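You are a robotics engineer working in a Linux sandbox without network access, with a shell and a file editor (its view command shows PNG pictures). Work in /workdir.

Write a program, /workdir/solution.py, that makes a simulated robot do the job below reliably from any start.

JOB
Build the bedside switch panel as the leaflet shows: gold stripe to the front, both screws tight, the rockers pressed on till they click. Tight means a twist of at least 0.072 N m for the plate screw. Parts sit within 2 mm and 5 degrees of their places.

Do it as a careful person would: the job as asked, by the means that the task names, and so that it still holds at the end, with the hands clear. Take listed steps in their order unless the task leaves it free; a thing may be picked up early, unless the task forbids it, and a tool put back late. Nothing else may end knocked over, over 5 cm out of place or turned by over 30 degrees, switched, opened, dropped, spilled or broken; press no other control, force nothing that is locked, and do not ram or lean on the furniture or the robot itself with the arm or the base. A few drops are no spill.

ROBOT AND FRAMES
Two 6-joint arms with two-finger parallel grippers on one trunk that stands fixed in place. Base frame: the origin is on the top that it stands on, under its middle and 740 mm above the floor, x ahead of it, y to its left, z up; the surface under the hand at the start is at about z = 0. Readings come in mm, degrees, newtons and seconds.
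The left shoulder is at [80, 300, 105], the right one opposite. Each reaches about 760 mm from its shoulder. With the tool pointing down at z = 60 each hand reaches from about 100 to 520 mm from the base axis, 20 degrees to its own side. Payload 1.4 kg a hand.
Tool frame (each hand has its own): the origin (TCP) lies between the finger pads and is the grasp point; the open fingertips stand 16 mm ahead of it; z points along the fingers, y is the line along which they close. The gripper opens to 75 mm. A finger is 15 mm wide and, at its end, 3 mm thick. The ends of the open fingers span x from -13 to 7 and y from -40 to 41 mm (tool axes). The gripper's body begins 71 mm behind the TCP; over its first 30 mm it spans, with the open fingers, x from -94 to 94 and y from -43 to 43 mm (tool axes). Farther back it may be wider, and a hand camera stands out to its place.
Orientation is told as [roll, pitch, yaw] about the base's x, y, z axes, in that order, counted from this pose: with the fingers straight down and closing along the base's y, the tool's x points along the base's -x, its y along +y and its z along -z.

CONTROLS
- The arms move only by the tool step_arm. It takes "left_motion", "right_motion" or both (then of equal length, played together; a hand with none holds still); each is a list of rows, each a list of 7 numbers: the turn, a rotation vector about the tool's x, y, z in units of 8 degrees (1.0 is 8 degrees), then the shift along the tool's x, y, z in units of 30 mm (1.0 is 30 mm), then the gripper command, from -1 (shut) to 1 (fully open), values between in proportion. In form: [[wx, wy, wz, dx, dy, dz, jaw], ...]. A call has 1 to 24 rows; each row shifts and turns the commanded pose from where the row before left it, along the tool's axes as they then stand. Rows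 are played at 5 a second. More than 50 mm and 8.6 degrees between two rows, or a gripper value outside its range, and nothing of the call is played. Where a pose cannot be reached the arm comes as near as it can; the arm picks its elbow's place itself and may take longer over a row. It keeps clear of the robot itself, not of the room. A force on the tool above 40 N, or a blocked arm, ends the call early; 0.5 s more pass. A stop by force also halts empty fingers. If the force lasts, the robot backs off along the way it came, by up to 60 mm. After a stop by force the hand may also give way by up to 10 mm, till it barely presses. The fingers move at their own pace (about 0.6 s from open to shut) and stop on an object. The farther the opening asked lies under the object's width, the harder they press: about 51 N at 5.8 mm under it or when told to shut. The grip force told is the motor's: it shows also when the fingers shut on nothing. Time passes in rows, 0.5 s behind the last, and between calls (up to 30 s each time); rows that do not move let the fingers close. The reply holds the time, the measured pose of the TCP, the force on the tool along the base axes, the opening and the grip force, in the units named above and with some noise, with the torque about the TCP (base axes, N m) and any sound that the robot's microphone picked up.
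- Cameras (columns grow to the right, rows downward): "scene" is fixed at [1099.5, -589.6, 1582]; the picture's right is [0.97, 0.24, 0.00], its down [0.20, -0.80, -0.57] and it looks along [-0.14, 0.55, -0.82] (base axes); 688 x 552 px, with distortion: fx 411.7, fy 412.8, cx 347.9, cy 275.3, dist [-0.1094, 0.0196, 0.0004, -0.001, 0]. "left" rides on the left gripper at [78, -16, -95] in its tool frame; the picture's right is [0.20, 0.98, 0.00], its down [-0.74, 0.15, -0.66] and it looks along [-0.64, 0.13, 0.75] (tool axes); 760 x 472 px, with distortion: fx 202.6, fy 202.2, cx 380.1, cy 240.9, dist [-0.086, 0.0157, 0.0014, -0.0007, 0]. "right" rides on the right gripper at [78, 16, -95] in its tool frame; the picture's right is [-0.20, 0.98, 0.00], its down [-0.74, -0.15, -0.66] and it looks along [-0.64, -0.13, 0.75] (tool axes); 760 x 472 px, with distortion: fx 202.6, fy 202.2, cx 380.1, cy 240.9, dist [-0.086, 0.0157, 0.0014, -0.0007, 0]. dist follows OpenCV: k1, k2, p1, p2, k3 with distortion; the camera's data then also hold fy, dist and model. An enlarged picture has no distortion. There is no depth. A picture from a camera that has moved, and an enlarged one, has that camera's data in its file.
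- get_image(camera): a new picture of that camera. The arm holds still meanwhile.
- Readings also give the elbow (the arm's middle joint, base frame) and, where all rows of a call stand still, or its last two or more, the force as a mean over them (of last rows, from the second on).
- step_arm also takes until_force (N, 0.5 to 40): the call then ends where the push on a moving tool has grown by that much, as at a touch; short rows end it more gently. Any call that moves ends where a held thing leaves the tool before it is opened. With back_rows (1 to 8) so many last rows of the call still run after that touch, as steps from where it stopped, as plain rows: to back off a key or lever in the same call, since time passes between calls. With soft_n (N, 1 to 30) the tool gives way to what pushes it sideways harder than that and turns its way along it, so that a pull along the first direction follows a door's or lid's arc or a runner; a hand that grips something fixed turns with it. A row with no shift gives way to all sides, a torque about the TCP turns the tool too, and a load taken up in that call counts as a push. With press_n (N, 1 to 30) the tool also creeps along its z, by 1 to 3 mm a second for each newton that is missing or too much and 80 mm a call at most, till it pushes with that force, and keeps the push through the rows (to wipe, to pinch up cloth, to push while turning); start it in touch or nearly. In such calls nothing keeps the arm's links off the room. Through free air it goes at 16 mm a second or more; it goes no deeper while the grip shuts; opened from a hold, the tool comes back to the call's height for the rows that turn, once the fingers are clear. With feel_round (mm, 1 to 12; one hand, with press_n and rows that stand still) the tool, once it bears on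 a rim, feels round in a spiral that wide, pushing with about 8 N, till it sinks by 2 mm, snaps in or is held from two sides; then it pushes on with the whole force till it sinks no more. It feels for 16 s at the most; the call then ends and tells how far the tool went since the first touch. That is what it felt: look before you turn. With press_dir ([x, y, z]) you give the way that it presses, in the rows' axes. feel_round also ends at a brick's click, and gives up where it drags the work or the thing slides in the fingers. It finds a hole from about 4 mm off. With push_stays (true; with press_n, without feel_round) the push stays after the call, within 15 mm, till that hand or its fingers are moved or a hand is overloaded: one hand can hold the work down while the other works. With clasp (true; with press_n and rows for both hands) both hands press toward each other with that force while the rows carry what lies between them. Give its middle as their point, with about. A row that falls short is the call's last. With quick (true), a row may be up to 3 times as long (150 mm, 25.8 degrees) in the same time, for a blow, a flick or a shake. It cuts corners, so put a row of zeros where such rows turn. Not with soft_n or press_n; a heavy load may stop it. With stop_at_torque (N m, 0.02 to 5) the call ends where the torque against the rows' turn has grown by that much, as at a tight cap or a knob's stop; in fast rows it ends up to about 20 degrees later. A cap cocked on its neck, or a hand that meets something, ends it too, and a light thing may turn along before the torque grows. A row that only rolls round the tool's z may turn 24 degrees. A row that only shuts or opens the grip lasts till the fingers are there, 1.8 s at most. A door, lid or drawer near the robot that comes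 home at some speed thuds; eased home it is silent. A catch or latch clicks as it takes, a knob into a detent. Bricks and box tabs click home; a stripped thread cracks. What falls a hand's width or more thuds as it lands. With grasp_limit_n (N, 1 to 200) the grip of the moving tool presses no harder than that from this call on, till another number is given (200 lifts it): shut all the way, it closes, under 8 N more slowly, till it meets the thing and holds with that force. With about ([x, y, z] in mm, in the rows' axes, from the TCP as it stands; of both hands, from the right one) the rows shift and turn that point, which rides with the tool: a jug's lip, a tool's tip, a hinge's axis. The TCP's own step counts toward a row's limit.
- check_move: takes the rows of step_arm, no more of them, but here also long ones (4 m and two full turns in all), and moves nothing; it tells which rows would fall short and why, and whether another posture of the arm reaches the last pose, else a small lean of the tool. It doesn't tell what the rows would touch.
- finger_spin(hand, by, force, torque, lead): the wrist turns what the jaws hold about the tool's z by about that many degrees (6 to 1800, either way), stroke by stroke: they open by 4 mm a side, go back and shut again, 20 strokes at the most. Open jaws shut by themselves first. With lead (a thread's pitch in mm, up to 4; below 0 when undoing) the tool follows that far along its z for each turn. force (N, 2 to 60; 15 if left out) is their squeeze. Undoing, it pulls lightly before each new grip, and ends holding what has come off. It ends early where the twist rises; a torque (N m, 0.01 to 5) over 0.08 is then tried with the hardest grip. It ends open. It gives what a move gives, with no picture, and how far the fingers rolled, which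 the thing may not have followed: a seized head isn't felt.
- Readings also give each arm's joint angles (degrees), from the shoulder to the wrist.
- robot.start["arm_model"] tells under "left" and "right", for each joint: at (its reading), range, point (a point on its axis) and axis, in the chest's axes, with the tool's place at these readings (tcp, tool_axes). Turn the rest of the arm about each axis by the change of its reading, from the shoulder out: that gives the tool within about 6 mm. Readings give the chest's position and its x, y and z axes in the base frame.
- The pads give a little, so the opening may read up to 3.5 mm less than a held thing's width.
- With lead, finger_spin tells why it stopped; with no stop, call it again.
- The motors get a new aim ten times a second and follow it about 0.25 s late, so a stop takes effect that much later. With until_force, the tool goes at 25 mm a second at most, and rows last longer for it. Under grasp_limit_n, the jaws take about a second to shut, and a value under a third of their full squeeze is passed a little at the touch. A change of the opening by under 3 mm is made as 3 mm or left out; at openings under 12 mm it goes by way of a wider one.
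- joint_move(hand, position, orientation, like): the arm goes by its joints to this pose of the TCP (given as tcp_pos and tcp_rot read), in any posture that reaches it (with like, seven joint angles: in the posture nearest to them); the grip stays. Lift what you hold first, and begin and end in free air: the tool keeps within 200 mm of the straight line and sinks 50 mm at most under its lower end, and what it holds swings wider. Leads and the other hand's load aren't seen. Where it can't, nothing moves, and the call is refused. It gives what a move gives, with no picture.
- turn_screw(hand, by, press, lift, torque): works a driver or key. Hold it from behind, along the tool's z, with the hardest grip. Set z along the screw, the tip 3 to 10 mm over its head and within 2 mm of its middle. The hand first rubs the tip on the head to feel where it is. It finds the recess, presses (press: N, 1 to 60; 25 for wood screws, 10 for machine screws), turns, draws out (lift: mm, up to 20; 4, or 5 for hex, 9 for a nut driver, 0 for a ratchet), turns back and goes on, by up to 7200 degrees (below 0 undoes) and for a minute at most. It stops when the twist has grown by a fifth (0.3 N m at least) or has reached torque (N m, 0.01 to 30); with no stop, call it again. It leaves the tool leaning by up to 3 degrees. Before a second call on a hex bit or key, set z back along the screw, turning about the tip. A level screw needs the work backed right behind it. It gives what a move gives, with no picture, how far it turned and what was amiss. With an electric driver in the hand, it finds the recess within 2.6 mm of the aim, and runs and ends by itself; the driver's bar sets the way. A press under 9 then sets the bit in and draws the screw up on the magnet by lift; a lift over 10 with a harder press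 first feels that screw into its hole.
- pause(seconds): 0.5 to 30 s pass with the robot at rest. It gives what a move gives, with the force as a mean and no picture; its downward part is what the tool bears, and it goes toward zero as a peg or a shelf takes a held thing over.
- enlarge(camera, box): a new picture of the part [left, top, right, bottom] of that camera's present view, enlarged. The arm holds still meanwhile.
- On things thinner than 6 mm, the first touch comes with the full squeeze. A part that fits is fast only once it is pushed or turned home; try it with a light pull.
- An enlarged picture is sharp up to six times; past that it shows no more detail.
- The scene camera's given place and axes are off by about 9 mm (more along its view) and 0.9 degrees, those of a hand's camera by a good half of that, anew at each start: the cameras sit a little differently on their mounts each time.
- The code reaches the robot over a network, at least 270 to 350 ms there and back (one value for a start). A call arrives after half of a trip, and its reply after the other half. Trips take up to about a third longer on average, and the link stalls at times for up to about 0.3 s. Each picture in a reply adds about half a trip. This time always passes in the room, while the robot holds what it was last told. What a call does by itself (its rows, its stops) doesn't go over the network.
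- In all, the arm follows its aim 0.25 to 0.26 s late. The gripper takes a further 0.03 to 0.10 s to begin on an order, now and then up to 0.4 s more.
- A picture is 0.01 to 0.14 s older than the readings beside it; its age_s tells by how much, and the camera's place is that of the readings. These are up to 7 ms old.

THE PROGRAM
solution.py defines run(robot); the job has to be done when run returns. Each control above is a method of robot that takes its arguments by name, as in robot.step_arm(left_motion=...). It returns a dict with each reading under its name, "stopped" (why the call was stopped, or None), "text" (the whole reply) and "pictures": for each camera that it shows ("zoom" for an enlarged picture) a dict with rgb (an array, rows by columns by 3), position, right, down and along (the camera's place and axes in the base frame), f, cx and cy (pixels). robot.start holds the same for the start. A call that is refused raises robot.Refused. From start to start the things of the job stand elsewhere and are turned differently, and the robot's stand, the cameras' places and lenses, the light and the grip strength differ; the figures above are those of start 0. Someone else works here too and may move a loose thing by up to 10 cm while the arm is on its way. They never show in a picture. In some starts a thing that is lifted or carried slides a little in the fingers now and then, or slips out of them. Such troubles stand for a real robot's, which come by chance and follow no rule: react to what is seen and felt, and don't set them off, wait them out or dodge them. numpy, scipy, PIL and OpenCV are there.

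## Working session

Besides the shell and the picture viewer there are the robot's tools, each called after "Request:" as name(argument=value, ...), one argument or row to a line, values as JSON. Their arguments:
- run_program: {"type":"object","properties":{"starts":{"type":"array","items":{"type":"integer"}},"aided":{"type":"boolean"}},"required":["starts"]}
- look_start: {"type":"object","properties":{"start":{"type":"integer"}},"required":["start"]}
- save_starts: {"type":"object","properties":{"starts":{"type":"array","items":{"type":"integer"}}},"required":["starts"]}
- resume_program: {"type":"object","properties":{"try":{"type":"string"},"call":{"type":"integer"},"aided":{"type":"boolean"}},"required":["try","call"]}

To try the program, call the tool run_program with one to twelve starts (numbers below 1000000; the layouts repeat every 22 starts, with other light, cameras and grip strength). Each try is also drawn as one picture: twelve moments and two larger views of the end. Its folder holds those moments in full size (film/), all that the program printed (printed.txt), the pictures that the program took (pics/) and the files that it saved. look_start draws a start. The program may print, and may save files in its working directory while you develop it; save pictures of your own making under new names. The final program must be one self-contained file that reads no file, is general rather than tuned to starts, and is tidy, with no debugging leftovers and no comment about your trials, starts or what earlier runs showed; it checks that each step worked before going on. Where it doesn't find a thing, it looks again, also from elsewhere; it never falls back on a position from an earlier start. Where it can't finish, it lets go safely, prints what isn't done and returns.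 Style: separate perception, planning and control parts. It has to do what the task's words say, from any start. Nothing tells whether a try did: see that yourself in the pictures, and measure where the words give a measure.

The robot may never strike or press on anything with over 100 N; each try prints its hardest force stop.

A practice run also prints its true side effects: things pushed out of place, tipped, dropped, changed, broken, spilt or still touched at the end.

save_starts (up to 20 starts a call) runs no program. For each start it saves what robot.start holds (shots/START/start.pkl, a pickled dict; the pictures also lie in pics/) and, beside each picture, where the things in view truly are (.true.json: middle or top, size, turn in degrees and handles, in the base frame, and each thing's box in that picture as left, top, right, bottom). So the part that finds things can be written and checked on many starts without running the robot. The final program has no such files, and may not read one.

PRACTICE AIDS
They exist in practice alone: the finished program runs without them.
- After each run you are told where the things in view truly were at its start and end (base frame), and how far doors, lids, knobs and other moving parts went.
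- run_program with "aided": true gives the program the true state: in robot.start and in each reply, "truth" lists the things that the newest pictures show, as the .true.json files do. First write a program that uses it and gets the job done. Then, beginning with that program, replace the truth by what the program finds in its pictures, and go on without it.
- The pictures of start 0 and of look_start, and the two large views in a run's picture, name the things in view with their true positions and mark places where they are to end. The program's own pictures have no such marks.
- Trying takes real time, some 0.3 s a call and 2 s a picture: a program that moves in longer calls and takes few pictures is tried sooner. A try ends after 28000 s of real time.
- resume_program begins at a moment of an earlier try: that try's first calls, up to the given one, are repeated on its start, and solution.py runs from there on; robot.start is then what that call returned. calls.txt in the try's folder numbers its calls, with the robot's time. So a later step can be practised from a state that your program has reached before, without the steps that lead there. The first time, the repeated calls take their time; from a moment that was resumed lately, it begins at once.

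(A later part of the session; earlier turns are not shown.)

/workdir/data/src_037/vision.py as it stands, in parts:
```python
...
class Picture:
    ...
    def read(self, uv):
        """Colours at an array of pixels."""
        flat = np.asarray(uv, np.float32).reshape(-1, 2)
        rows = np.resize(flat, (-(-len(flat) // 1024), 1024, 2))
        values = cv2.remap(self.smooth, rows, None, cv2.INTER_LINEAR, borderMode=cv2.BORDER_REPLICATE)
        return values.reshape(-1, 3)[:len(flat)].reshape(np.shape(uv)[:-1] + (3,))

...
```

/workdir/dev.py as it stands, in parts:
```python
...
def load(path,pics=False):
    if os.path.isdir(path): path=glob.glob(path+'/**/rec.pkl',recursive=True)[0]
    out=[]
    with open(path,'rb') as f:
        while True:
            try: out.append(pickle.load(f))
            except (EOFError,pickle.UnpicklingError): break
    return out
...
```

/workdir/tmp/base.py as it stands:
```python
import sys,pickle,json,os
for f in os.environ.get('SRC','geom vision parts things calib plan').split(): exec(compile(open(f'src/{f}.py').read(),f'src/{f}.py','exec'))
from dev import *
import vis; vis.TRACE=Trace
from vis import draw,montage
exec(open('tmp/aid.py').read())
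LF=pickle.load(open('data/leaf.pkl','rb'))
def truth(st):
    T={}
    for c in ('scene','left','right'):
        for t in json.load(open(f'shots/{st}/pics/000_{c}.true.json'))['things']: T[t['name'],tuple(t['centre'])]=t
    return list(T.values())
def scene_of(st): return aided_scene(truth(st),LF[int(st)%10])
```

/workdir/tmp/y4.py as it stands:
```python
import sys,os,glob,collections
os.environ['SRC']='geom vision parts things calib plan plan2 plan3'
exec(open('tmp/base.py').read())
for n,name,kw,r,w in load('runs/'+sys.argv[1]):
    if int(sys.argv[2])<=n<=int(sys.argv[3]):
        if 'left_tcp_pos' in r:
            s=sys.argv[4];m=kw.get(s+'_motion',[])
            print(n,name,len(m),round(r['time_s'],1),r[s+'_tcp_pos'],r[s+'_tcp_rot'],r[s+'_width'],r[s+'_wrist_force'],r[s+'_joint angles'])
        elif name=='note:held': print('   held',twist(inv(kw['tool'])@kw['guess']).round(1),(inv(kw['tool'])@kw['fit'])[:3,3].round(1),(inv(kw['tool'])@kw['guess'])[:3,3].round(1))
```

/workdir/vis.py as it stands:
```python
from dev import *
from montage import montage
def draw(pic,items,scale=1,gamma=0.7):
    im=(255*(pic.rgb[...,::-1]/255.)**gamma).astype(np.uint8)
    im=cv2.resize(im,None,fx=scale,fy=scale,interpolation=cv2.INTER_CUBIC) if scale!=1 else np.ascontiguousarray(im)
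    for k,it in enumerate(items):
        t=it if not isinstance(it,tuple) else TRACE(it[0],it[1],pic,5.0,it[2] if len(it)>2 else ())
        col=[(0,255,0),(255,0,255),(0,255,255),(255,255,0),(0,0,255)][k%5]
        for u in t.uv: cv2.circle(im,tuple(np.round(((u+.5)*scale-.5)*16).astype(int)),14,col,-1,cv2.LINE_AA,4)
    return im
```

```bash
cd /workdir; ./py tmp/a1.py 037_start93 440 530 | cut -c1-260
```

```text
442 box  -1.0 -0.2 0.9 -0.1 -0.3 0.3 | 0.68 657
444 facing kind=cover plate lead=0.62 support=0.81
444 choice cover plate 0.0 5.0 [-40.   38.4] 5.5 None False -5
447 sight cover  0.4 -1.5 0.9 -0.2 -0.1 0.1 | 0.76 220
452 held cover  0.1 -0.6 -0.6 -0.5 -0.3 -0.2 | 0.80 219
454 held cover  -0.0 0.0 -0.0 -0.0 0.0 -0.0 | 0.80 219
454 seat cover  -0.4 -0.9 0.1 0.1 0.0 0.0 | 0.73 117
461 held cover  0.0 0.0 -0.0 0.0 0.0 -0.0 | 0.76 219
461 seat cover  0.6 -0.7 -0.0 0.0 0.0 0.1 | 0.75 114
464 insert 5.0 1.1 1.6 11.9 > 1.2 1.1 8.2 > 1.2 1.1 8.2 > 1.0 0.8 6.4 > 1.9 1.3 6.8
467 check cover  -0.2 -0.5 8.9 -0.3 -0.8 -0.3 | 0.66 213
469 sight cover  -0.4 -0.4 0.3 -0.0 -0.1 0.3 | 0.63 213
472 misgrip width=0.00 wanted=28.30
475 sight cover  -2.1 0.2 -1.5 -0.0 0.2 -0.9 | 0.48 214
480 misgrip width=0.00 wanted=28.30
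483 sight cover  2.7 -0.4 0.1 -0.0 -0.0 1.3 | 0.52 234
486 misgrip width=0.00 wanted=28.30
499 find what=tray fit=(477.1 -330.2 -0.6 89.1) support=0.63
499 stock 
508 find what=tray fit=(477.3 -330.4 -1.1 89.1) support=0.63
508 stock 
518 find what=tray fit=(477.3 -330.5 -1.1 89.1) support=0.63
518 stock 
518 find what=leaflet fit=(311.9 23.7 -0.2 87.2) support=0.48
521 box  -1.4 -1.3 2.3 -0.3 0.4 0.4 | 0.44 652
521 box  -1.4 -1.3 2.3 -0.3 0.4 0.3 | 0.44 652
521 box  0.5 23.5 1.6 -0.7 0.2 0.3 | 0.40 627
521 box  -2.9 -26.0 2.6 -0.0 0.1 0.4 | 0.42 662
521 box  2.2 48.4 1.8 -0.4 -0.1 0.6 | 0.38 605
523 box  -3.0 -1.8 1.6 -0.8 0.3 0.5 | 0.43 538
523 box  -2.1 -0.2 -1.1 0.6 -0.3 1.1 | 0.41 532
523 box  -4.5 -28.3 3.0 -0.5 0.2 0.5 | 0.40 560
523 box  -0.3 28.5 -4.3 -0.0 -0.3 -0.7 | 0.36 496
523 box  1.4 49.8 -0.9 -0.7 -0.2 -0.2 | 0.37 447
525 box  -0.0 -2.7 3.0 0.2 0.0 0.3 | 0.50 522
525 box  -0.0 -2.7 3.1 0.2 0.0 0.3 | 0.50 520
525 box  3.7 24.3 -1.0 0.5 -0.9 0.5 | 0.48 471
525 box  -1.0 -24.9 1.7 0.6 -0.4 0.6 | 0.47 564
525 box  -1.9 -50.5 -0.7 0.1 -0.0 1.4 | 0.43 607
527 box  -0.6 -3.4 2.0 0.1 0.4 0.6 | 0.49 528
527 box  -0.4 -3.2 1.9 0.1 0.3 0.5 | 0.48 528
527 box  2.2 24.6 -1.0 -0.6 0.2 0.5 | 0.45 481
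527 box  -2.4 -28.7 2.3 0.1 0.2 0.8 | 0.44 546
527 box  3.6 48.3 0.2 -0.6 0.1 0.1 | 0.44 420
```

```bash
cd /workdir; cat tmp/a2.py | head -40; ./py tmp/a2.py 037_start93 2 700 461 467 469 483; ls runs/037_start93 | head -20; grep -i "cover\|^box\| box" runs/037_start93/*.txt | grep -v "^runs/037_start93/printed" | cut -c1-250 | head
```

```text
import sys,os
os.environ['SRC']='geom vision parts things calib plan plan2 plan3'
exec(open('tmp/base.py').read())

def overlay(run,ns,cols=3,w=500,out='tmp/m1.png'):
    L=load(run if '/' in run else 'runs/'+run);P={x[0]:x for x in L if x[3].get('pictures')};ims=[]
    for n in ns:
        p=Picture(pic(list(P[n][3]['pictures'].values())[0]));items=[]
        for m,name,kw,r,_ in L:
            if m==n and name.startswith('note:') and 'camera' in kw:
                p.pose=kw['camera'];p.hidden_by=[(hand_shape(max(kw['width'],0)),kw['tool'])]
                k=KINDS.get(kw.get('kind'))
                if name in('note:sight','note:held','note:check'): items.append((k.shape,kw['fit']))
                elif name=='note:seat':
                    s=Shape().add(BOX.shape)
                    for nm,T in kw['inside']: s.add(KINDS[nm].shape,T)
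                    items.append((s,kw['fit']@inv(kw['seat']),[(k.shape,kw['tool']@kw['held'])] if kw.get('held') is not None else []))
                hand=(hand_shape(max(kw['width'],0)),kw['camera']@inv(kw['lens']) if 'lens' in kw else kw['tool'])
        im=draw(p,items,gamma=0.55);cv2.putText(im,str(n),(5,18),0,0.6,(0,255,255),2);ims.append(im)
    cv2.imwrite(out,montage(ims,cols,w))
if __name__=='__main__': overlay(sys.argv[1],[int(a) for a in sys.argv[4:]],int(sys.argv[2]),int(sys.argv[3]))
calls.txt
film
film.png
pics
printed.txt
rec.pkl
solution.py
```

View /workdir/tmp/m1.png

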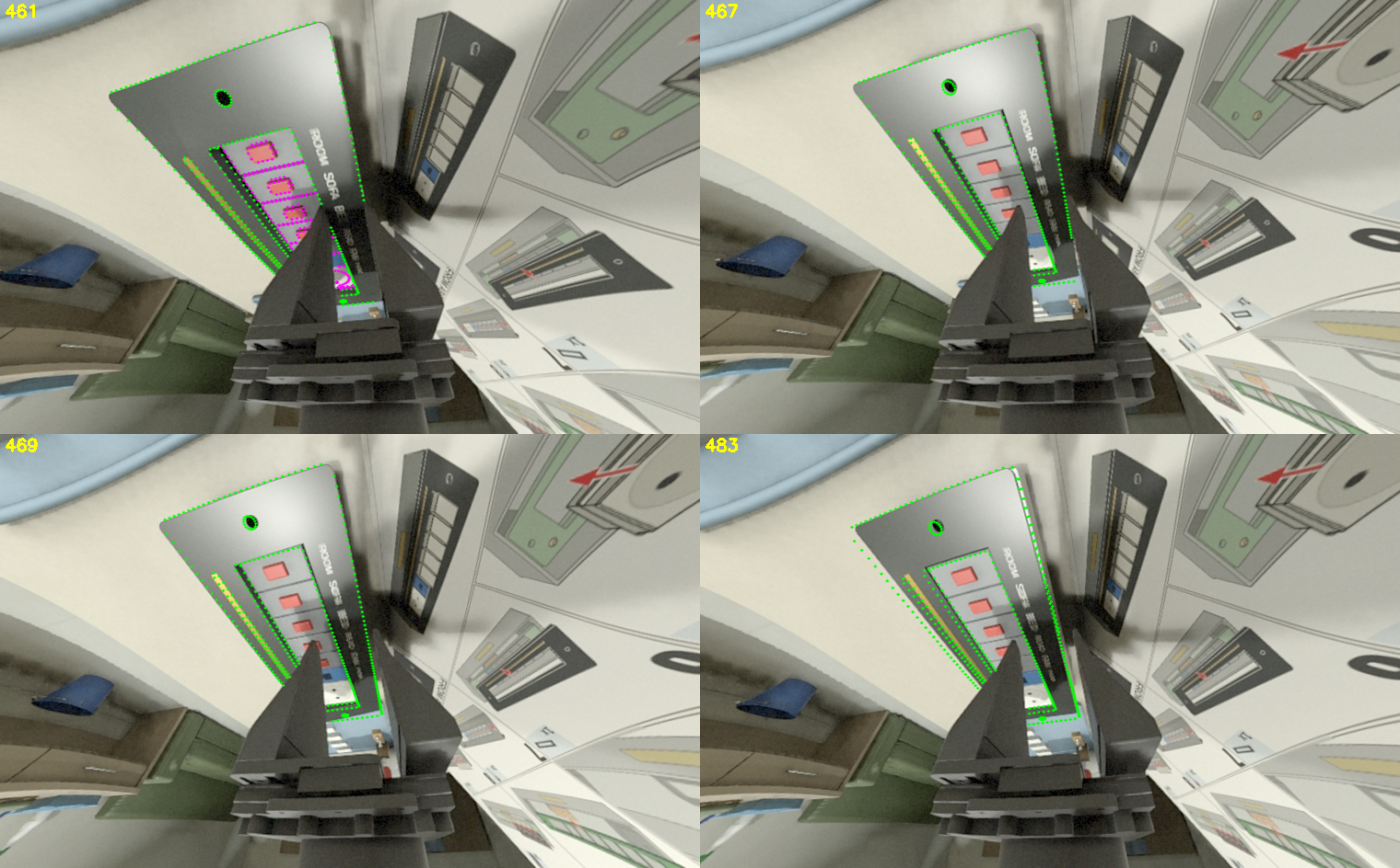

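```bash
cd /workdir; cat > tmp/j8.py <<'E'
import sys,os
os.environ['SRC']='geom vision parts things calib'
exec(open('tmp/base.py').read())
f=lambda T:' '.join(f'{x:6.1f}' for x in (*T[:3,3],*np.degrees(Rotation.from_matrix(T[:3,:3]).as_euler('xyz'))))
for n,name,kw,r,w in load('runs/'+sys.argv[1]):
    if int(sys.argv[2])<=n<=int(sys.argv[3]) and name.startswith('note:') and 'camera' in kw:
        print(n,name[5:],'guess',f(kw['guess']),'| fit',f(kw['fit']),'| tool',f(kw['tool'])[:21],'%.2f'%kw['support'])
E
./py tmp/j8.py 037_start93 450 490; ./py tmp/y4.py 037_start93 458 474 right | cut -c1-200; grep -n "def spot_seated" -B32 -A32 src/calib.py
```

```text
452 held guess  400.5 -330.6   45.9    0.5    0.0   89.2 | fit  400.6 -331.1   45.3    0.1    0.5   89.0 | tool  361.7 -371.9   66.1  0.80
454 held guess  383.1  -18.0   68.7    0.5    0.7   86.0 | fit  383.1  -18.0   68.7    0.5    0.7   86.0 | tool  342.2  -56.6   89.8  0.80
454 seat guess  386.4  -17.1   47.0    0.0    0.0   86.0 | fit  386.0  -18.0   47.1    0.0   -0.1   86.0 | tool  342.2  -56.6   89.8  0.73
461 held guess  385.1  -17.5   59.0    0.4    0.4   86.3 | fit  385.1  -17.5   59.0    0.4    0.4   86.3 | tool  344.3  -56.4   79.9  0.76
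461 seat guess  386.0  -18.0   47.1    0.0   -0.1   86.0 | fit  386.6  -18.7   47.1    0.0   -0.1   86.1 | tool  344.3  -56.4   79.9  0.75
467 check guess  386.4  -16.2   47.2    0.0   -0.0   85.8 | fit  386.2  -16.7   56.0   -0.9    0.2   85.5 | tool  344.4  -56.7  104.3  0.66
469 sight guess  386.2  -16.7   56.0    0.0    0.0   85.5 | fit  385.9  -17.1   56.4   -0.1    0.0   85.7 | tool  345.0  -56.6  106.3  0.63
475 sight guess  385.9  -17.1   56.0    0.0    0.0   85.7 | fit  383.8  -16.9   54.6    0.2    0.0   84.8 | tool  342.9  -56.1  105.6  0.48
483 sight guess  383.8  -16.9   56.0    0.0    0.0   84.8 | fit  386.5  -17.3   56.2   -0.0    0.0   86.1 | tool  339.1  -55.8  103.2  0.52
458 step_arm 4 1057.5 [336.3, -54.6, 79.4] [2.9, -8.0, 82.0] 27.4 [-0.3, 0.0, -0.5] [42.6, 25.5, 0.0, 82.7, 67.5, 82.7, -39.3]
459 step_arm 4 1059.2 [335.7, -55.4, 86.9] [3.0, -7.9, 81.5] 27.4 [0.1, 1.2, -2.3] [42.6, 25.3, 0.0, 81.3, 69.1, 82.7, -38.9]
460 step_arm 3 1060.7 [337.3, -54.0, 80.4] [2.6, -8.1, 81.9] 27.4 [-0.9, 0.5, 0.0] [42.6, 25.5, 0.0, 82.5, 67.4, 82.8, -39.2]
   held [ -39.5  -38.5   23.9    0.3 -174.6   -0.5] [-39.5 -38.5  23.9] [-39.5 -38.5  23.9]
462 step_arm 3 1063.2 [337.4, -53.7, 76.5] [2.1, -9.1, 82.1] 27.4 [1.3, 2.7, 1.8] [42.6, 24.4, 0.0, 84.8, 65.0, 82.6, -39.3]
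463 step_arm 3 1064.7 [337.5, -54.1, 73.7] [2.0, -8.9, 81.9] 27.4 [-0.2, 0.3, 4.6] [42.6, 24.6, 0.0, 85.2, 64.5, 82.8, -39.1]
464 step_arm 2 1066.0 [336.9, -52.9, 74.8] [1.9, -9.1, 82.1] 27.4 [1.0, -0.5, 2.7] [42.8, 24.5, 0.0, 85.1, 64.6, 82.8, -39.1]
465 step_arm 2 1067.5 [337.0, -53.0, 74.9] [1.9, -9.1, 82.1] 32.3 [1.4, 2.0, -0.6] [42.7, 24.5, 0.0, 85.1, 64.6, 82.7, -39.1]
466 step_arm 6 1069.6 [335.9, -52.9, 105.5] [1.7, -9.3, 82.3] 32.3 [-0.4, -0.4, -1.1] [42.9, 23.7, 0.0, 79.2, 70.9, 82.7, -39.2]
468 step_arm 4 1072.4 [336.2, -53.3, 106.9] [2.0, -8.4, 81.2] 40.3 [-2.0, -3.0, -1.8] [42.9, 24.6, 0.0, 77.8, 72.2, 83.3, -38.0]
470 step_arm 5 1075.1 [335.8, -53.0, 89.3] [1.8, -8.1, 81.5] 40.3 [0.3, -0.2, 1.7] [43.1, 24.7, 0.0, 81.5, 68.5, 83.5, -38.2]
471 step_arm 5 1076.9 [336.3, -53.4, 76.4] [2.1, -8.6, 81.4] 40.3 [-0.7, -0.3, 1.2] [42.8, 24.8, 0.0, 84.3, 65.5, 83.0, -38.4]
472 step_arm 2 1078.5 [336.1, -53.2, 75.8] [2.2, -8.5, 81.3] 0.0 [-0.6, -0.3, 1.4] [42.8, 24.9, 0.0, 84.4, 65.5, 83.0, -38.4]
473 step_arm 2 1080.1 [335.7, -53.7, 75.1] [2.4, -8.4, 81.3] 39.9 [-1.3, -0.5, 1.1] [42.8, 25.0, 0.0, 84.4, 65.5, 82.9, -38.4]
474 step_arm 6 1082.2 [334.5, -52.2, 107.0] [2.2, -8.7, 81.6] 39.9 [0.4, -1.2, -1.6] [43.1, 24.4, 0.0, 77.9, 72.3, 82.9, -38.4]
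127-            yield columns, np.hstack([J, -np.eye(6)]), difference(T, self.places[key]), noise
128-
129-
130-def spot(calibration, shot, shape, guess, shift, turn, others=()):
131-    """Fit a thing that lies flat within about `shift` mm and `turn` degrees of the guess."""
132-    doubt = calibration.doubt(shot.q, shot.lag, guess[:3, 3]) + np.diag([shift, shift, 0.5, 0.1, 0.1, turn]) ** 2
133-    reach = np.sqrt(np.diag(doubt)) * 1.4
134-    pic = shot.pictures[0]
135-    step = max(1.0, reach[0] / 9, 2.0 * np.linalg.norm(guess[:3, 3] - pic.pose[:3, 3]) / pic.focal[0])
136-    swing = min(2.5, np.degrees(step / min(np.abs(shape.corners[:, :2]).max(), 100)))
137-    offsets = lattice(x=(reach[0], step), y=(reach[1], step), z=(reach[2] - step / 2, 1.3 * step), yaw=(reach[5] - swing / 2, swing))
138-    return locate(shape, guess, shot.pictures, offsets, step, doubt, others)
139-
140-
141-def spot_held(shot, shape, tool, held, shift):
142-    """Fit a thing between the fingers, where it may have slid by about `shift` mm or swung round the pads."""
143-    shape, frame = Shape().add(shape, held), np.kron(np.eye(2), tool[:3, :3])
144-
145-    def fitted(swing, rock):
146-        offsets = lattice(x=(shift, 1), y=(shift, 1), z=(shift, 1), pitch=(swing - 1, 2.5)) @ frame.T
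147-        doubt = np.array([shift, 0.7 * shift, shift, rock, swing, rock])
148-        return locate(shape, tool, shot.pictures, offsets, 1.0, frame @ np.diag(doubt ** 2) @ frame.T)
149-
150-    fit = fitted(max(1.5 * shift, 3.0), 1.5)
151-    if np.ptp(shape.corners, axis=0).max() < 100:
152-        firm = fitted(0.04, 0.04)
153-        if abs(twist(inv(tool) @ fit.pose)[4]) < 2.5 and firm.support > fit.support - 0.1 or firm.support > fit.support:
154-            fit = firm
155-    fit.pose = fit.pose @ held
156-    return fit
157-
158-
159:def spot_seated(calibration, shot, shape, rest, seat):
160-    """Fit a thing that was let go at its seat; `rest` is what stands round it, in the seat's frame.
161-    Returns the fit, with its pose in that frame, and the seat's pose."""
162-    seat = spot(calibration, shot, rest, seat, 1.5, 1.0, [(shape, seat)]).pose
163-    doubt, others = [0.6, 0.6, 5.0, 0.7, 0.7, 0.5], [(rest, seat)]
164-    home = refine(shape, seat, shot.pictures, [0.6, 0.6, 0.5, 0.3, 0.3, 0.5], others, reach=1)
165-    high = locate(shape, shifted(seat, 7 * Z), shot.pictures, lattice(x=(1, 1), y=(1, 1), z=(6, 1)), 1.0, doubt, others)
166-    fit = high if high.support > home.support + 0.06 else home
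167-    fit.pose = inv(seat) @ fit.pose
168-    return fit, seat
169-
170-
171-def spot_held_screw(shot, tool, held):
172-    """Fit a screw whose head is between the fingers. How far it has swung round the pads shows by where its shank ends."""
173-    pics, end, beyond = shot.pictures, screw_end_shape(), Shape().rod(0, 0, (-5.5, -1.5), 2.48)
174-    firm = locate(SCREW.shape, tool @ held, pics, lattice(x=(2, 0.5), y=(2, 0.5)), 0.5, [2, 2, 0.03, 0.05, 0.05, 0.05])
175-    head = pose(apply(firm.pose, (SHANK + 2) * Z), tool[:3, :3])
176-    poses = [head @ pose(R=rot("y", angle)) @ inv(head) @ firm.pose for angle in range(-24, 25, 2)]
177-    end_in_view = [T for T in poses if np.linalg.norm(np.cross(unit((T - pics[0].pose)[:3, 3]), T[:3, 2])) > 0.27]
178-    swung = [refine(SCREW.shape, T, pics, [0.3, 0.3, 0.1, 0.7, 0.7, 0.05]) for T in end_in_view]
179-
180-    def merit(fit):
181-        swing = np.linalg.norm(difference(fit.pose, firm.pose)[3:])
182-        explained = 0.5 * (fit.support - 0.2) * fit.amount / max(firm.amount, 20)
183-        return explained + support_at(end, fit.pose, pics) - support_at(beyond, fit.pose, pics) - min(0.025 * swing, 0.16)
184-
185-    return max([firm] + swung, key=merit)
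```

```bash
cd /workdir; cat tmp/p30.py tmp/p33.py; ./py tmp/p33.py "switch rocker" | cut -c1-220 | head -90
```

```text
import sys,os,glob
os.environ['SRC']='geom vision parts things calib plan plan2 plan3'
exec(open('tmp/base.py').read())
out=[]
for run in sorted(glob.glob('runs/037_start*')):
    L=[(n,name[5:],kw) for n,name,kw,r,w in load(run) if name.startswith('note:')]
    out.append((run,L))
pickle.dump(out,open('data/notes37.pkl','wb'))
import sys,os,glob
os.environ['SRC']='geom vision parts things calib plan plan2 plan3'
exec(open('tmp/base.py').read())
want=sys.argv[1];f=lambda v:' '.join(f'{x:4.1f}' for x in v);k=0
for run,L in pickle.load(open('data/notes37.pkl','rb')):
    for i,(n,name,kw) in enumerate(L):
        if name=='choice': g=kw['grip'];k=0
        if name=='insert' and want in kw['kind'] and not('47' in run and n>1720):
            lg=kw['log'];ok=not(L[i+1][1]=='land' and k<7) and k<7
            if len(sys.argv)<3 or not ok or k: print(run[14:],n,f"{g[1]}/{g[0]} s{kw['short']}",k,'OK' if ok else '--',' >'.join(f(v) for v in lg[:5]))
            k+=1
100 1106 15/0 s0.0 0 OK -1.6  1.0  9.5 >-2.2  2.1  3.3 > 1.0 -0.4  2.6 > 1.8  0.4  0.3 > 1.8  0.4  0.3
100 1131 10/0 s0.0 0 -- -2.0  0.6  8.8 >-4.0  0.8  3.1 >-1.2 -0.4  3.2 >-1.3 -0.6  2.8 >-1.3 -1.2  2.9
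100 1143 10/0 s0.0 1 OK -3.3  1.0  8.0 >-3.1  1.2  3.1 > 0.7  0.1  2.6 > 1.2 -0.2 -0.0 > 1.2 -0.2 -0.0
100 1168 5/0 s0.0 0 OK -0.1  1.9 11.9 >-1.9  3.2  2.9 > 1.7  1.2  3.0 > 1.3  0.6  0.5 > 1.3  0.6  0.5
100 1197 5/0 s0.0 0 OK -1.4  0.5  9.9 >-1.6  1.4  3.9 > 1.4  0.7  2.5 > 1.6  0.5  0.3 > 1.6  0.5  0.3
100 1228 0/0 s0.0 0 OK -1.6  1.8  9.2 >-0.6  1.4  3.3 >-0.1  0.6  2.6 >-1.2  0.7  0.9 >-1.2  0.7  0.9
101 851 15/0 s0.0 0 OK -1.4  1.6  8.1 >-1.4  2.8  3.0 > 1.2  0.8  2.5 > 1.8  0.3  0.4 > 1.8  0.3  0.4
101 892 10/0 s0.0 0 -- -3.2  3.1 11.3 >-2.8  3.1  5.1 > 1.4 -0.0  4.2 > 0.7 -2.0  3.0 > 0.9 -0.1  3.1
101 907 10/0 s0.0 1 OK -1.4  2.3 10.8 >-2.4  2.5  3.2 > 1.8  0.7  2.5 > 1.3  0.2  0.2 > 1.3  0.2  0.2
101 938 5/0 s0.0 0 OK -1.9  1.7 10.3 >-2.2  1.9  4.1 > 2.0  0.1  4.0 > 1.1  0.7  0.3 > 1.1  0.7  0.3
101 970 0/0 s0.0 0 OK -2.2  1.6 10.2 >-3.0  2.3  4.7 >-0.3  1.2  3.2 > 2.0 -0.0  2.8 > 0.9  0.4  0.8
101 998 0/0 s0.0 0 OK -1.4  1.5  9.9 >-1.9  1.6  4.0 > 1.3  0.5  3.7 >-0.0  1.0  0.2 >-0.0  1.0  0.2
108 886 0/270 s0.0 0 OK  0.7  1.0 14.7 >-5.0  1.6  3.6 >-0.2 -1.9  2.9 > 0.3 -0.6  1.0 > 0.3 -0.6  1.0
108 919 5/0 s0.0 0 OK -1.0  0.5 11.3 >-6.0  2.9  3.8 >-0.6 -1.3  3.0 >-0.1 -0.1  0.8 >-0.1 -0.1  0.8
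108 944 0/0 s0.0 0 -- -0.1  0.5  9.4 >-4.0  2.8  2.8 >-3.7  1.5  2.4 >-2.7  1.9  2.6 >-3.5  0.9  3.5
108 957 0/0 s0.0 1 -- -1.4  0.3 10.6 >-5.4  2.7  3.1 >-5.8  0.4  3.0 >-5.6  0.7  2.8 >-4.4  0.6  2.9
108 974 0/0 s0.0 2 --  0.4 -3.3  8.1 >-2.0 -1.8  3.6 >-2.1 -1.9  3.2 >-1.6 -1.1  3.2 >-1.3 -0.9  3.2
108 991 0/0 s0.0 3 -- -6.5  1.7  6.3 >-5.9  1.3  5.8 >-6.1  1.6  5.8 >-5.9  2.0  5.7 >-5.5  2.3  5.7
108 1010 0/0 s0.0 4 OK  1.0  0.6  9.1 >-1.3  0.5  3.8 >-0.5 -0.1  3.2 >-0.2  0.2  1.0 >-0.2  0.2  1.0
108 1037 0/0 s0.0 0 -- -2.4  1.7  9.6 >-4.9  2.5  3.3 >-4.9  1.0  3.2 >-4.8  0.3  3.2 >-3.7  0.5  3.2
108 1054 0/0 s0.0 1 -- -1.6  1.8  6.8 >-4.0  2.5  3.5 >-4.1  0.9  3.1 >-3.7  1.0  3.2 >-1.6 -0.4  3.2
108 1069 0/0 s0.0 2 -- -2.2 -0.1  8.3 >-5.1  0.2  4.8 >-4.9 -0.2  4.1 >-4.0  1.9  4.1 >-3.1  2.4  4.1
108 1082 0/0 s0.0 3 -- -1.8 -1.0  8.6 >-3.2  0.3  4.4 >-3.2 -0.0  3.8 >-2.7  0.3  3.7 >-2.6  0.7  3.8
108 1098 0/0 s0.0 4 -- -2.1  1.7  6.7 >-3.7  1.4  4.0 >-3.3 -0.6  3.6 >-1.3 -1.3  3.9 >-1.1 -0.8  3.5
108 1115 0/0 s0.0 5 -- -3.6  3.1  5.7 >-4.6  2.1  3.5 >-4.2  1.4  3.3 >-4.1  1.6  3.3 >-3.7  1.3  3.2
108 1132 0/0 s0.0 6 --  0.4 -1.8 10.6 >-2.8  0.2  4.2 >-2.2  0.8  3.6 >-2.1  0.6  3.4 >-1.8  0.8  3.4
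108 1147 0/0 s0.0 7 -- -0.9 -1.4  9.8 >-1.5 -0.7  3.5 >-1.4 -0.9  2.9 >-1.3 -0.8  3.0 >-1.1 -0.6  3.0
108 1188 10/0 s0.0 0 -- -2.6  1.4  9.2 >-4.7  2.5  3.4 >-1.1 -0.7  3.7 >-1.3 -0.6  3.3 >-1.7 -1.2  4.2
108 1207 10/0 s0.0 1 OK -3.1  1.6  7.4 >-4.5  1.9  3.4 >-3.9  1.3  3.3 > 0.1 -1.4  3.8 > 0.9 -1.1  0.9
108 1240 0/0 s0.0 0 -- -2.8  0.8  9.6 >-5.0  1.3  3.2 >-5.3  0.5  2.7 >-4.7  1.1  2.8 >-3.7 -0.2  2.8
108 1256 0/0 s0.0 1 --  3.0  0.5  9.4 >-1.0  1.9  3.2 >-0.7  0.5  2.7 >-0.6  0.3  2.7 >-0.3  0.9  2.7
108 1269 0/0 s0.0 2 -- -1.3 -2.2 10.5 >-4.2  0.3  4.1 >-4.5 -0.6  3.5 >-3.9  0.0  3.6 >-3.5  0.3  3.6
108 1282 0/0 s0.0 3 -- -2.2 -2.2  9.8 >-3.7 -1.7  3.8 >-4.1 -2.4  3.5 >-3.6 -1.8  3.5 >-3.3 -1.6  3.7
108 1297 0/0 s0.0 4 -- -1.4 -0.3 11.4 >-5.6  0.9  4.0 >-6.1 -0.9  3.8 >-5.8 -0.7  3.8 >-5.2 -0.9  4.0
108 1310 0/0 s0.0 5 --  1.9 -0.0 10.2 >-3.2  0.8  3.6 >-2.7 -0.2  3.3 >-2.5  0.4  3.3 >-1.2 -1.1  3.4
108 1323 0/0 s0.0 6 -- -0.4 -2.2 10.1 >-4.1 -0.4  3.9 >-4.3 -1.2  3.4 >-4.1 -0.9  3.3 >-3.6  0.3  3.3
108 1340 0/0 s0.0 7 --  0.8 -2.8 12.3 >-5.2 -0.4  3.9 >-5.3 -1.1  3.3 >-5.0 -0.9  3.4 >-4.6 -0.1  3.6
88 1164 15/0 s0.0 0 OK -1.1  1.5  9.5 >-2.0  1.0  3.7 > 0.5 -1.1  3.7 > 0.9 -1.1  1.4 > 0.9 -1.1  1.4
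88 1196 10/0 s0.0 0 OK -1.8  1.0 11.3 >-3.4  1.7  3.6 > 0.7 -0.8  3.3 > 1.1 -0.3  0.8 > 1.1 -0.3  0.8
88 1222 5/0 s0.0 0 OK -2.2  1.5 11.0 >-2.2  1.3  3.9 > 0.9 -0.3  3.5 > 1.6 -0.3  0.8 > 1.6 -0.3  0.8
88 1250 5/0 s0.0 0 OK -0.9  1.5 10.6 >-0.6  1.2  5.3 > 0.7 -1.4  3.7 > 0.9 -0.6  1.3 > 0.9 -0.6  1.3
88 1284 0/0 s0.0 0 OK -1.5  1.2  7.8 >-1.6  0.6  4.3 >-1.6  0.3  3.8 >-1.0  0.4  3.9 >-1.4 -1.7  4.2
89 851 0/270 s0.0 0 OK -1.5  2.6  9.5 >-1.2  2.6  3.7 > 0.8 -0.1  2.8 > 1.0  0.2  0.2 > 1.0  0.2  0.2
89 879 5/0 s0.0 0 OK -0.7  1.0 10.1 >-2.3  2.3  3.6 > 0.9 -0.6  3.1 > 1.2 -0.1  0.8 > 1.2 -0.1  0.8
89 908 0/0 s0.0 0 OK -2.1  1.0  9.2 >-2.0  1.0  3.5 >-1.2  0.4  2.9 >-0.2 -1.6  2.9 > 0.8  0.2  0.3
89 932 0/0 s0.0 0 OK -2.5  1.4  9.9 >-1.5  1.9  4.1 >-0.7  0.7  3.0 > 0.8 -1.6  2.1 > 1.2 -0.3  0.1
89 961 0/0 s0.0 0 OK -1.9  1.6  9.4 >-2.4  3.3  3.3 >-0.3  0.2  3.3 >-0.2  0.4  0.6 >-0.2  0.4  0.6
90 859 15/0 s0.0 0 OK -1.3  2.0 11.5 >-0.0  1.6  5.6 > 2.1  0.0  3.8 > 1.7  0.3  0.2 > 1.7  0.3  0.2
90 888 10/0 s0.0 0 OK -0.9  2.0  9.6 >-0.6  1.8  4.0 > 1.2 -0.2  3.1 > 1.4  0.3  0.4 > 1.4  0.3  0.4
90 911 10/0 s0.0 0 OK -2.4  1.0  7.4 >-2.8  2.4  3.4 > 1.2  0.8  2.9 > 0.6 -0.4  0.4 > 0.6 -0.4  0.4
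90 935 10/0 s0.0 0 OK -2.5  1.8  8.5 >-1.5  2.1  4.1 > 1.1  0.5  3.2 > 0.8  0.2  0.8 > 0.8  0.2  0.8
90 962 5/0 s0.0 0 OK -0.6  1.7  9.8 >-2.0  3.3  3.2 > 1.8  0.4  2.9 > 1.3  1.0  0.0 > 1.3  1.0  0.0
91 865 0/270 s0.0 0 OK -3.3  0.4  7.4 >-2.3  0.6  2.7 > 5.0 -3.3  3.8 > 4.4 -2.1  1.4 > 4.4 -2.1  1.4
92 996 0/270 s0.0 0 OK -1.1  0.9  9.8 >-1.8  2.2  3.3 > 0.8 -0.0  2.7 > 0.4  0.4 -0.3 > 0.4  0.4 -0.3
92 1022 10/0 s0.0 0 OK -0.7  1.5  9.5 >-1.2  2.3  3.3 > 0.8 -0.7  3.3 > 0.5 -0.3  0.3 > 0.5 -0.3  0.3
92 1050 5/0 s0.0 0 OK -0.6  1.5  9.7 >-0.9  1.2  5.3 > 0.0 -0.8  3.6 > 0.1 -0.2  0.8 > 0.1 -0.2  0.8
92 1076 0/0 s0.0 0 OK -0.8  0.6  8.9 >-1.6  1.6  4.5 >-1.3  0.9  3.7 > 0.8 -0.8  3.6 > 0.2 -0.2  0.8
92 1102 0/0 s0.0 0 OK -2.9  2.2  7.8 >-1.4  1.6  5.0 > 0.3  0.1  3.7 >-0.3  0.1  0.6 >-0.3  0.1  0.6
96 988 15/0 s0.0 0 -- -0.8 -0.0 10.8 >-2.1  1.3  3.8 >-0.4  1.1  3.6 >-0.2  1.0  3.6 >-0.7 -0.7  3.7
96 1005 15/0 s0.0 1 OK -2.7  0.8  7.5 >-1.5  1.2  3.5 > 0.9  0.0  2.9 > 1.7 -0.3  0.6 > 1.7 -0.3  0.6
96 1034 10/0 s0.0 0 OK -0.9  1.8 10.3 >-1.9  1.8  3.6 > 1.2  0.0  3.0 > 1.3 -0.3  0.4 > 1.3 -0.3  0.4
96 1058 5/0 s0.0 0 OK -1.1  0.8  8.8 >-0.9 -0.1  5.4 > 0.4 -1.5  2.8 > 0.9 -0.6  0.4 > 0.9 -0.6  0.4
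96 1084 0/0 s0.0 0 OK -0.8  1.2 10.8 >-2.0  2.6  3.5 >-1.2  1.7  3.7 > 0.7 -0.4  3.1 > 0.3  0.8  1.0
96 1114 0/0 s0.0 0 OK -1.3  0.5  9.9 >-1.0  0.5  5.9 >-0.0 -0.2  3.9 >-0.4  0.6  0.4 >-0.4  0.6  0.4
97 911 0/90 s0.0 0 OK  1.0  2.6  9.2 >-1.3  2.2  2.2 > 0.3  1.8  1.3 > 0.0  0.1 -1.9 > 0.0  0.1 -1.9
97 940 10/0 s0.0 0 OK -2.0  2.2  7.4 >-1.6  2.3  3.3 > 1.9 -0.9  3.3 > 1.4 -0.7  0.6 > 1.4 -0.7  0.6
97 967 5/0 s0.0 0 OK -2.0  0.9  9.8 >-0.9  0.7  4.9 >-0.7 -0.6  3.8 > 1.1 -0.4  1.4 > 1.1 -0.4  1.4
97 994 0/0 s0.0 0 OK -1.0  1.8 10.5 >-1.4  1.5  4.3 > 1.1 -1.3  2.9 > 2.0 -0.9  0.9 > 2.0 -0.9  0.9
97 1020 0/0 s0.0 0 OK -1.6  1.3 10.3 >-1.6  1.4  3.9 > 0.1 -1.2  2.9 > 0.7 -0.7  0.5 > 0.7 -0.7  0.5
99 1136 0/270 s0.0 0 OK  4.6 -0.5  9.5 >-6.5  4.2  1.2 >-5.8  4.7  0.7 >-6.1  4.1  1.3 >-6.1  4.1  1.3
99 1250 10/0 s0.0 0 -- -3.0  1.3 15.7 >-2.1  2.1 16.5 > 6.1 -3.9 18.8 > 5.8 -5.2 15.4 > 5.7 -5.2 15.5
99 1265 10/0 s0.0 1 -- -1.9  0.2 15.6 >-1.3  0.6 16.6 > 7.8 -6.4 19.3 > 7.5 -5.3 14.8 > 9.2 -5.8 18.6
99 1280 10/0 s0.0 2 -- -3.1 -4.4 13.9 >-2.5 -4.0 13.6 > 1.9  4.3  9.9 > 1.4  3.8  9.3 > 1.5  4.6 10.0
99 1289 10/0 s0.0 3 -- -0.9  0.5  9.3 > 1.0  0.1 10.1 > 6.7 11.0 10.3 > 6.2 10.8 10.4 > 7.4 10.3 11.8
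99 1304 10/0 s0.0 4 -- -2.7  2.2 12.0 > 3.9 -0.0 12.5 >12.7 -7.3 13.2 >11.5 -6.4 10.1 >12.4 -6.6 11.0
99 1317 10/0 s0.0 5 -- -2.2  1.5 11.3 > 1.8  0.9 12.0 >13.5 -6.4 12.3 >10.5 -7.2  4.2 >12.9 -8.4  6.6
99 1326 10/0 s0.0 6 -- -2.1 -0.4  9.4 > 0.2 -0.2  7.8 > 1.6  3.4  7.2 > 1.0  2.9  4.6 > 1.1  3.1  5.1
99 1337 10/0 s0.0 7 -- -1.6 -1.0  9.3 >-1.5  0.7  5.8 >-1.6  0.9  5.5 >-2.2  0.5  5.0 >-1.7  1.1  5.5
99 1384 0/90 s0.0 0 OK -0.8  0.4  9.5 >-3.2  2.1  3.2 >-0.4  0.6  2.0 >-1.7  0.9 -0.4 >-1.7  0.9 -0.4
99 1408 5/0 s0.0 0 OK -2.1  2.8  8.4 >-2.6  3.9  4.0 > 1.0 -1.1  4.1 > 0.3 -0.1  0.8 > 0.3 -0.1  0.8
99 1438 5/0 s0.0 0 OK -1.8  1.4  9.2 >-3.1  2.9  3.9 > 0.8 -1.0  3.7 > 0.2 -0.1  1.0 > 0.2 -0.1  1.0
99 1468 0/0 s0.0 0 OK -2.4  1.6 10.0 >-1.6  1.7  4.0 >-1.7  0.8  3.8 >-1.1  0.0  3.8 > 1.2 -1.3  3.8
```

```bash
cd /workdir; ls data/notes*.pkl; ./py - <<'E'
import pickle,collections,sys,os
os.environ['SRC']='geom vision parts things calib plan plan2 plan3'
exec(open('tmp/base.py').read())
for fn in('data/notes36.pkl','data/notes37.pkl'):
  if os.path.exists(fn):
    for run,L in pickle.load(open(fn,'rb')):
        s=[];kind=None
        for n,name,kw in L:
            if name=='choice': kind=kw['kind']
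            if name=='press': s.append(f"{kind[-6:-3]}{n}:{kw['force']:.0f}{'' if kw['snapped'] else '!'}")
        print(run[5:],' '.join(s))
E
sed -n '/def rocker_shape/,/^def /p;/def switch_shape/,/^def /p' src/parts.py; head -22 src/parts.py
```

```text
data/notes35.pkl
data/notes36.pkl
data/notes37.pkl
036_start72 roc916:18 roc948:21 roc984:21 roc1015:21 roc1044:24
036_start73 roc891:18 roc923:24 roc958:24 roc986:27 roc1017:18
036_start74 
036_start77 
036_start78 
036_start79 roc980:7 roc1010:21 roc1084:15 roc1427:21 roc1462:18
036_start80 roc860:15 roc886:18 roc911:15 roc939:24 roc982:18
036_start81 roc1028:24 roc1059:18 roc1086:18 roc1113:15 roc1138:15
036_start82 roc878:15 roc903:18 roc929:15 roc954:15 roc985:21
036_start84 roc917:24 roc949:21 roc976:18 roc1004:15 roc1034:21
036_start86 
036_start87 roc976:18 roc1004:21 roc1047:27 roc1076:24 roc1105:18
037_start100 roc1105:18 roc1142:18 roc1167:15 roc1196:15 roc1227:27
037_start101 roc850:18 roc906:21 roc937:15 roc969:21 roc997:18
037_start108 roc885:15 roc918:21 roc1009:21 roc1206:18
037_start88 roc1163:15 roc1195:18 roc1221:18 roc1249:24 roc1283:24
037_start89 roc850:24 roc878:18 roc907:24 roc931:15 roc960:27
037_start90 roc858:15 roc887:27 roc910:15 roc934:18 roc961:21
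037_start91 roc865:0! roc888:0! roc914:0!
037_start92 roc995:18 roc1021:24 roc1049:18 roc1075:15 roc1101:18
037_start93 
037_start96 roc1004:21 roc1033:21 roc1057:18 roc1083:21 roc1113:24
037_start97 roc910:24 roc939:15 roc966:21 roc993:21 roc1019:24
037_start99 roc1136:0! roc1155:0! roc1183:0! roc1383:21 roc1407:15 roc1437:24 roc1467:18
def switch_shape():
    return module_shape(12.2).block((-5, 5), (-7.5, 7.5), (MODULE_TOP, 30.5), fillet=0.8, foot=1)


def jack_shape():
def rocker_shape():
    s = Shape().block((-11, 11), (-22, 22), (0, 11), fillet=1, foot=1)
    for k in (-1, 1):
        s.line((-10, k * 22, 5), (10, k * 22, 5), k * Y).line((k * 11, -21, 5), (k * 11, 21, 5), k * X)
    return s


def screw_end_shape(length=5):


# ======================================================================================
# The things of the job (origin in the middle of the underside, front toward -y)
# ======================================================================================

BOX_SIZE, WALL, FLOOR, LEDGE = np.array([269.0, 105.0, 47.0]), 3.8, 6.0, 39.8
GRID_TOP, COVER_TOP, FLANGE, MODULE_TOP = LEDGE + 5.0, 55.0, 15.6, 26.3
SLOTS = (-87.5, -62.5, -37.5, -12.5, 12.5, 37.5, 75.0)
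SCREW_X, SCREW_LENGTH, SHANK, HEAD, BLOCK_TOP = 120.0, 25.0, 20.0, 4.2, 11.8
BLOCK_HOLES = ((-21.9, 0.0, 1.7), (21.9, 0.0, 1.7))
TRAY_HALF, TRAY_FLOOR, TRAY_RIM, BATTENS = np.array([140.0, 135.0]), 4.0, 9.0, 14.0
LEANING = pose((0, 0, 5.5), rot("x", 60))


def box_shape():
    x, y, z = BOX_SIZE / (2, 2, 1)
    s = Shape().block((-x, x), (-y, y), (0, z), fillet=0.3, corner=1.7, filled=False).cuboid((-x, x), (-y, y), (0, FLOOR))
    s.rim((WALL - x, x - WALL), (WALL - y, y - WALL), z, out=-1)
    s.rim((WALL - x, x - WALL), (WALL - y, y - WALL), FLOOR, out=0, weight=0.4)
    s.block((-29.5, 29.5), (-13.5, 13.5), (FLOOR, 10.6), corner=1.5, foot=1, filled=False)
    s.rim((-26.5, 26.5), (-10.5, 10.5), 10.6, out=-1).rim((-26.5, 26.5), (-10.5, 10.5), FLOOR, out=0)
```

```bash
cd /workdir; cat runs/037_start108/printed.txt | cut -c1-300 | tail -12; ./py tmp/a1.py 037_start108 1325 1400 | cut -c1-200; ./py tmp/y4.py 037_start108 1338 1350 left | cut -c1-170
```

```text
    shots += self.tour(self.use(arm), self.scene.obstacles(), attempt > 0)
             ~~~~~~~~~^^^^^^^^^^^^^^^^^^^^^^^^^^^^^^^^^^^^^^^^^^^^^^^^^^^^
  File "solution.py", line 2075, in tour
    shots.append(arm.look(None))
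                 ~~~~~~~~^^^^^^
  File "solution.py", line 1726, in look
    data = self.robot.get_image(camera=self.side)["pictures"][self.side]
           ~~~~~~~~~~~~~~~~~~~~^^^^^^^^^^^^^^^^^^
  File "solution.py", line 2806, in call
    if self.n > 1500: print('CAP'); raise KeyboardInterrupt
                                    ^^^^^^^^^^^^^^^^^^^^^^^
KeyboardInterrupt
1332 held switch 0.0 -0.0 0.0 0.0 0.0 -0.0 | 0.65 236
1332 seat switch -0.2 0.2 0.0 -0.0 0.1 0.1 | 0.60 305
1340 insert 0.0 0.8 -2.8 12.3 > -5.2 -0.4 3.9 > -5.3 -1.1 3.3 > -5.0 -0.9 3.4 > -4.6 -0.1 3.6 > -4.6 -0.1 3.6 > -3.9 0.2 3.6 > -4.8 -1.0 4.3
1354 find what=tray fit=(475.5 318.1 -0.7 90.2) support=0.63
1354 stock sci(373,422,3) scl(374,352,-90) swr(479,422,88)
1354 find what=leaflet fit=(305.4 -16.5 -0.1 91.2) support=0.56
1356 box  -0.2 0.4 0.9 -0.6 0.6 -0.1 | 0.70 539
1356 choice switch rocker 0.0 10.0 [0. 0.] 0.0 None False -5
1358 sight switch -1.1 -1.1 1.2 0.2 -0.1 1.2 | 0.57 296
1365 misgrip width=10.30 wanted=44
1368 sight switch -0.0 10.5 0.4 0.0 -0.0 -2.5 | 0.16 275
1369 sight switch -15.0 11.6 -0.1 0.0 0.0 0.4 | 0.17 192
1381 find what=tray fit=(475.4 318.0 -0.5 90.2) support=0.62
1381 stock sci(373,421,89) scl(374,352,-90)
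1390 find what=tray fit=(475.2 317.8 -0.8 90.2) support=0.63
1390 stock sci(373,422,90) scl(374,352,-90)
1400 find what=tray fit=(475.2 317.9 -1.0 90.1) support=0.65
1400 stock sci(373,422,88) scl(374,352,-90)
1400 find what=leaflet fit=(304.2 -17.1 -0.2 91.0) support=0.56
1338 step_arm 18 2868.2 [364.0, 108.8, 80.8] [-2.4, 2.5, 1.6] 43.0 [-2.9, 1.8, 5.1] [27.2, 29.3, 0.0, 78.3, 73.5, 86.6, 28.8]
1339 step_arm 4 2869.8 [363.2, 107.8, 80.3] [-2.3, 2.4, 1.3] 43.0 [1.2, 0.4, 10.7] [27.5, 29.2, 0.0, 78.4, 73.4, 86.9, 28.8]
1340 step_arm 2 2871.0 [362.8, 107.5, 81.5] [-2.4, 2.4, 1.3] 43.0 [1.5, 0.4, 4.7] [27.5, 29.1, 0.0, 78.4, 73.5, 86.7, 28.8]
1341 step_arm 6 2873.1 [360.0, 109.3, 102.5] [-2.1, 3.1, 1.3] 43.0 [0.6, 0.2, -1.2] [27.5, 28.9, 0.0, 73.9, 78.9, 86.7, 28.8]
1342 step_arm 19 2877.7 [481.9, 425.1, 41.7] [-1.5, -2.4, -87.4] 43.0 [-4.2, -0.9, -0.5] [-11.7, 39.6, 0.0, 69.7, 72.5, 87.8, -99.2]
1343 step_arm 5 2879.5 [478.6, 423.1, 22.4] [-2.2, -3.2, -87.4] 43.0 [0.4, -0.3, 6.8] [-11.7, 40.2, 0.0, 73.1, 69.3, 87.2, -99.3]
1344 step_arm 2 2880.9 [480.3, 422.3, 18.3] [-1.9, -3.4, -87.4] 52.9 [-0.2, -0.6, 4.7] [-11.7, 40.4, 0.0, 73.8, 68.2, 86.9, -99.3]
1345 step_arm 6 2882.9 [473.9, 418.9, 42.3] [-3.1, -3.4, -87.7] 53.0 [0.2, 0.3, -1.5] [-11.4, 39.0, 0.0, 70.5, 74.0, 87.1, -99.3]
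1346 step_arm 16 2887.0 [423.8, 146.5, 164.1] [0.3, 30.9, -145.4] 53.0 [3.0, -1.9, 1.5] [40.4, 13.1, 0.0, 91.8, 66.0, 119.6, -107.5]
1348 step_arm 13 2891.1 [423.1, 254.6, 154.7] [13.2, 0.8, -73.0] 53.0 [-3.4, 0.2, -2.3] [16.5, 15.5, 0.0, 81.5, 72.3, 97.9, -57.4]
1349 step_arm 13 2894.5 [416.9, 308.0, 177.2] [-7.6, -15.2, -9.5] 53.0 [-4.1, -2.0, -2.3] [-4.8, 17.7, 0.0, 71.6, 77.8, 78.9, -14.0]
```

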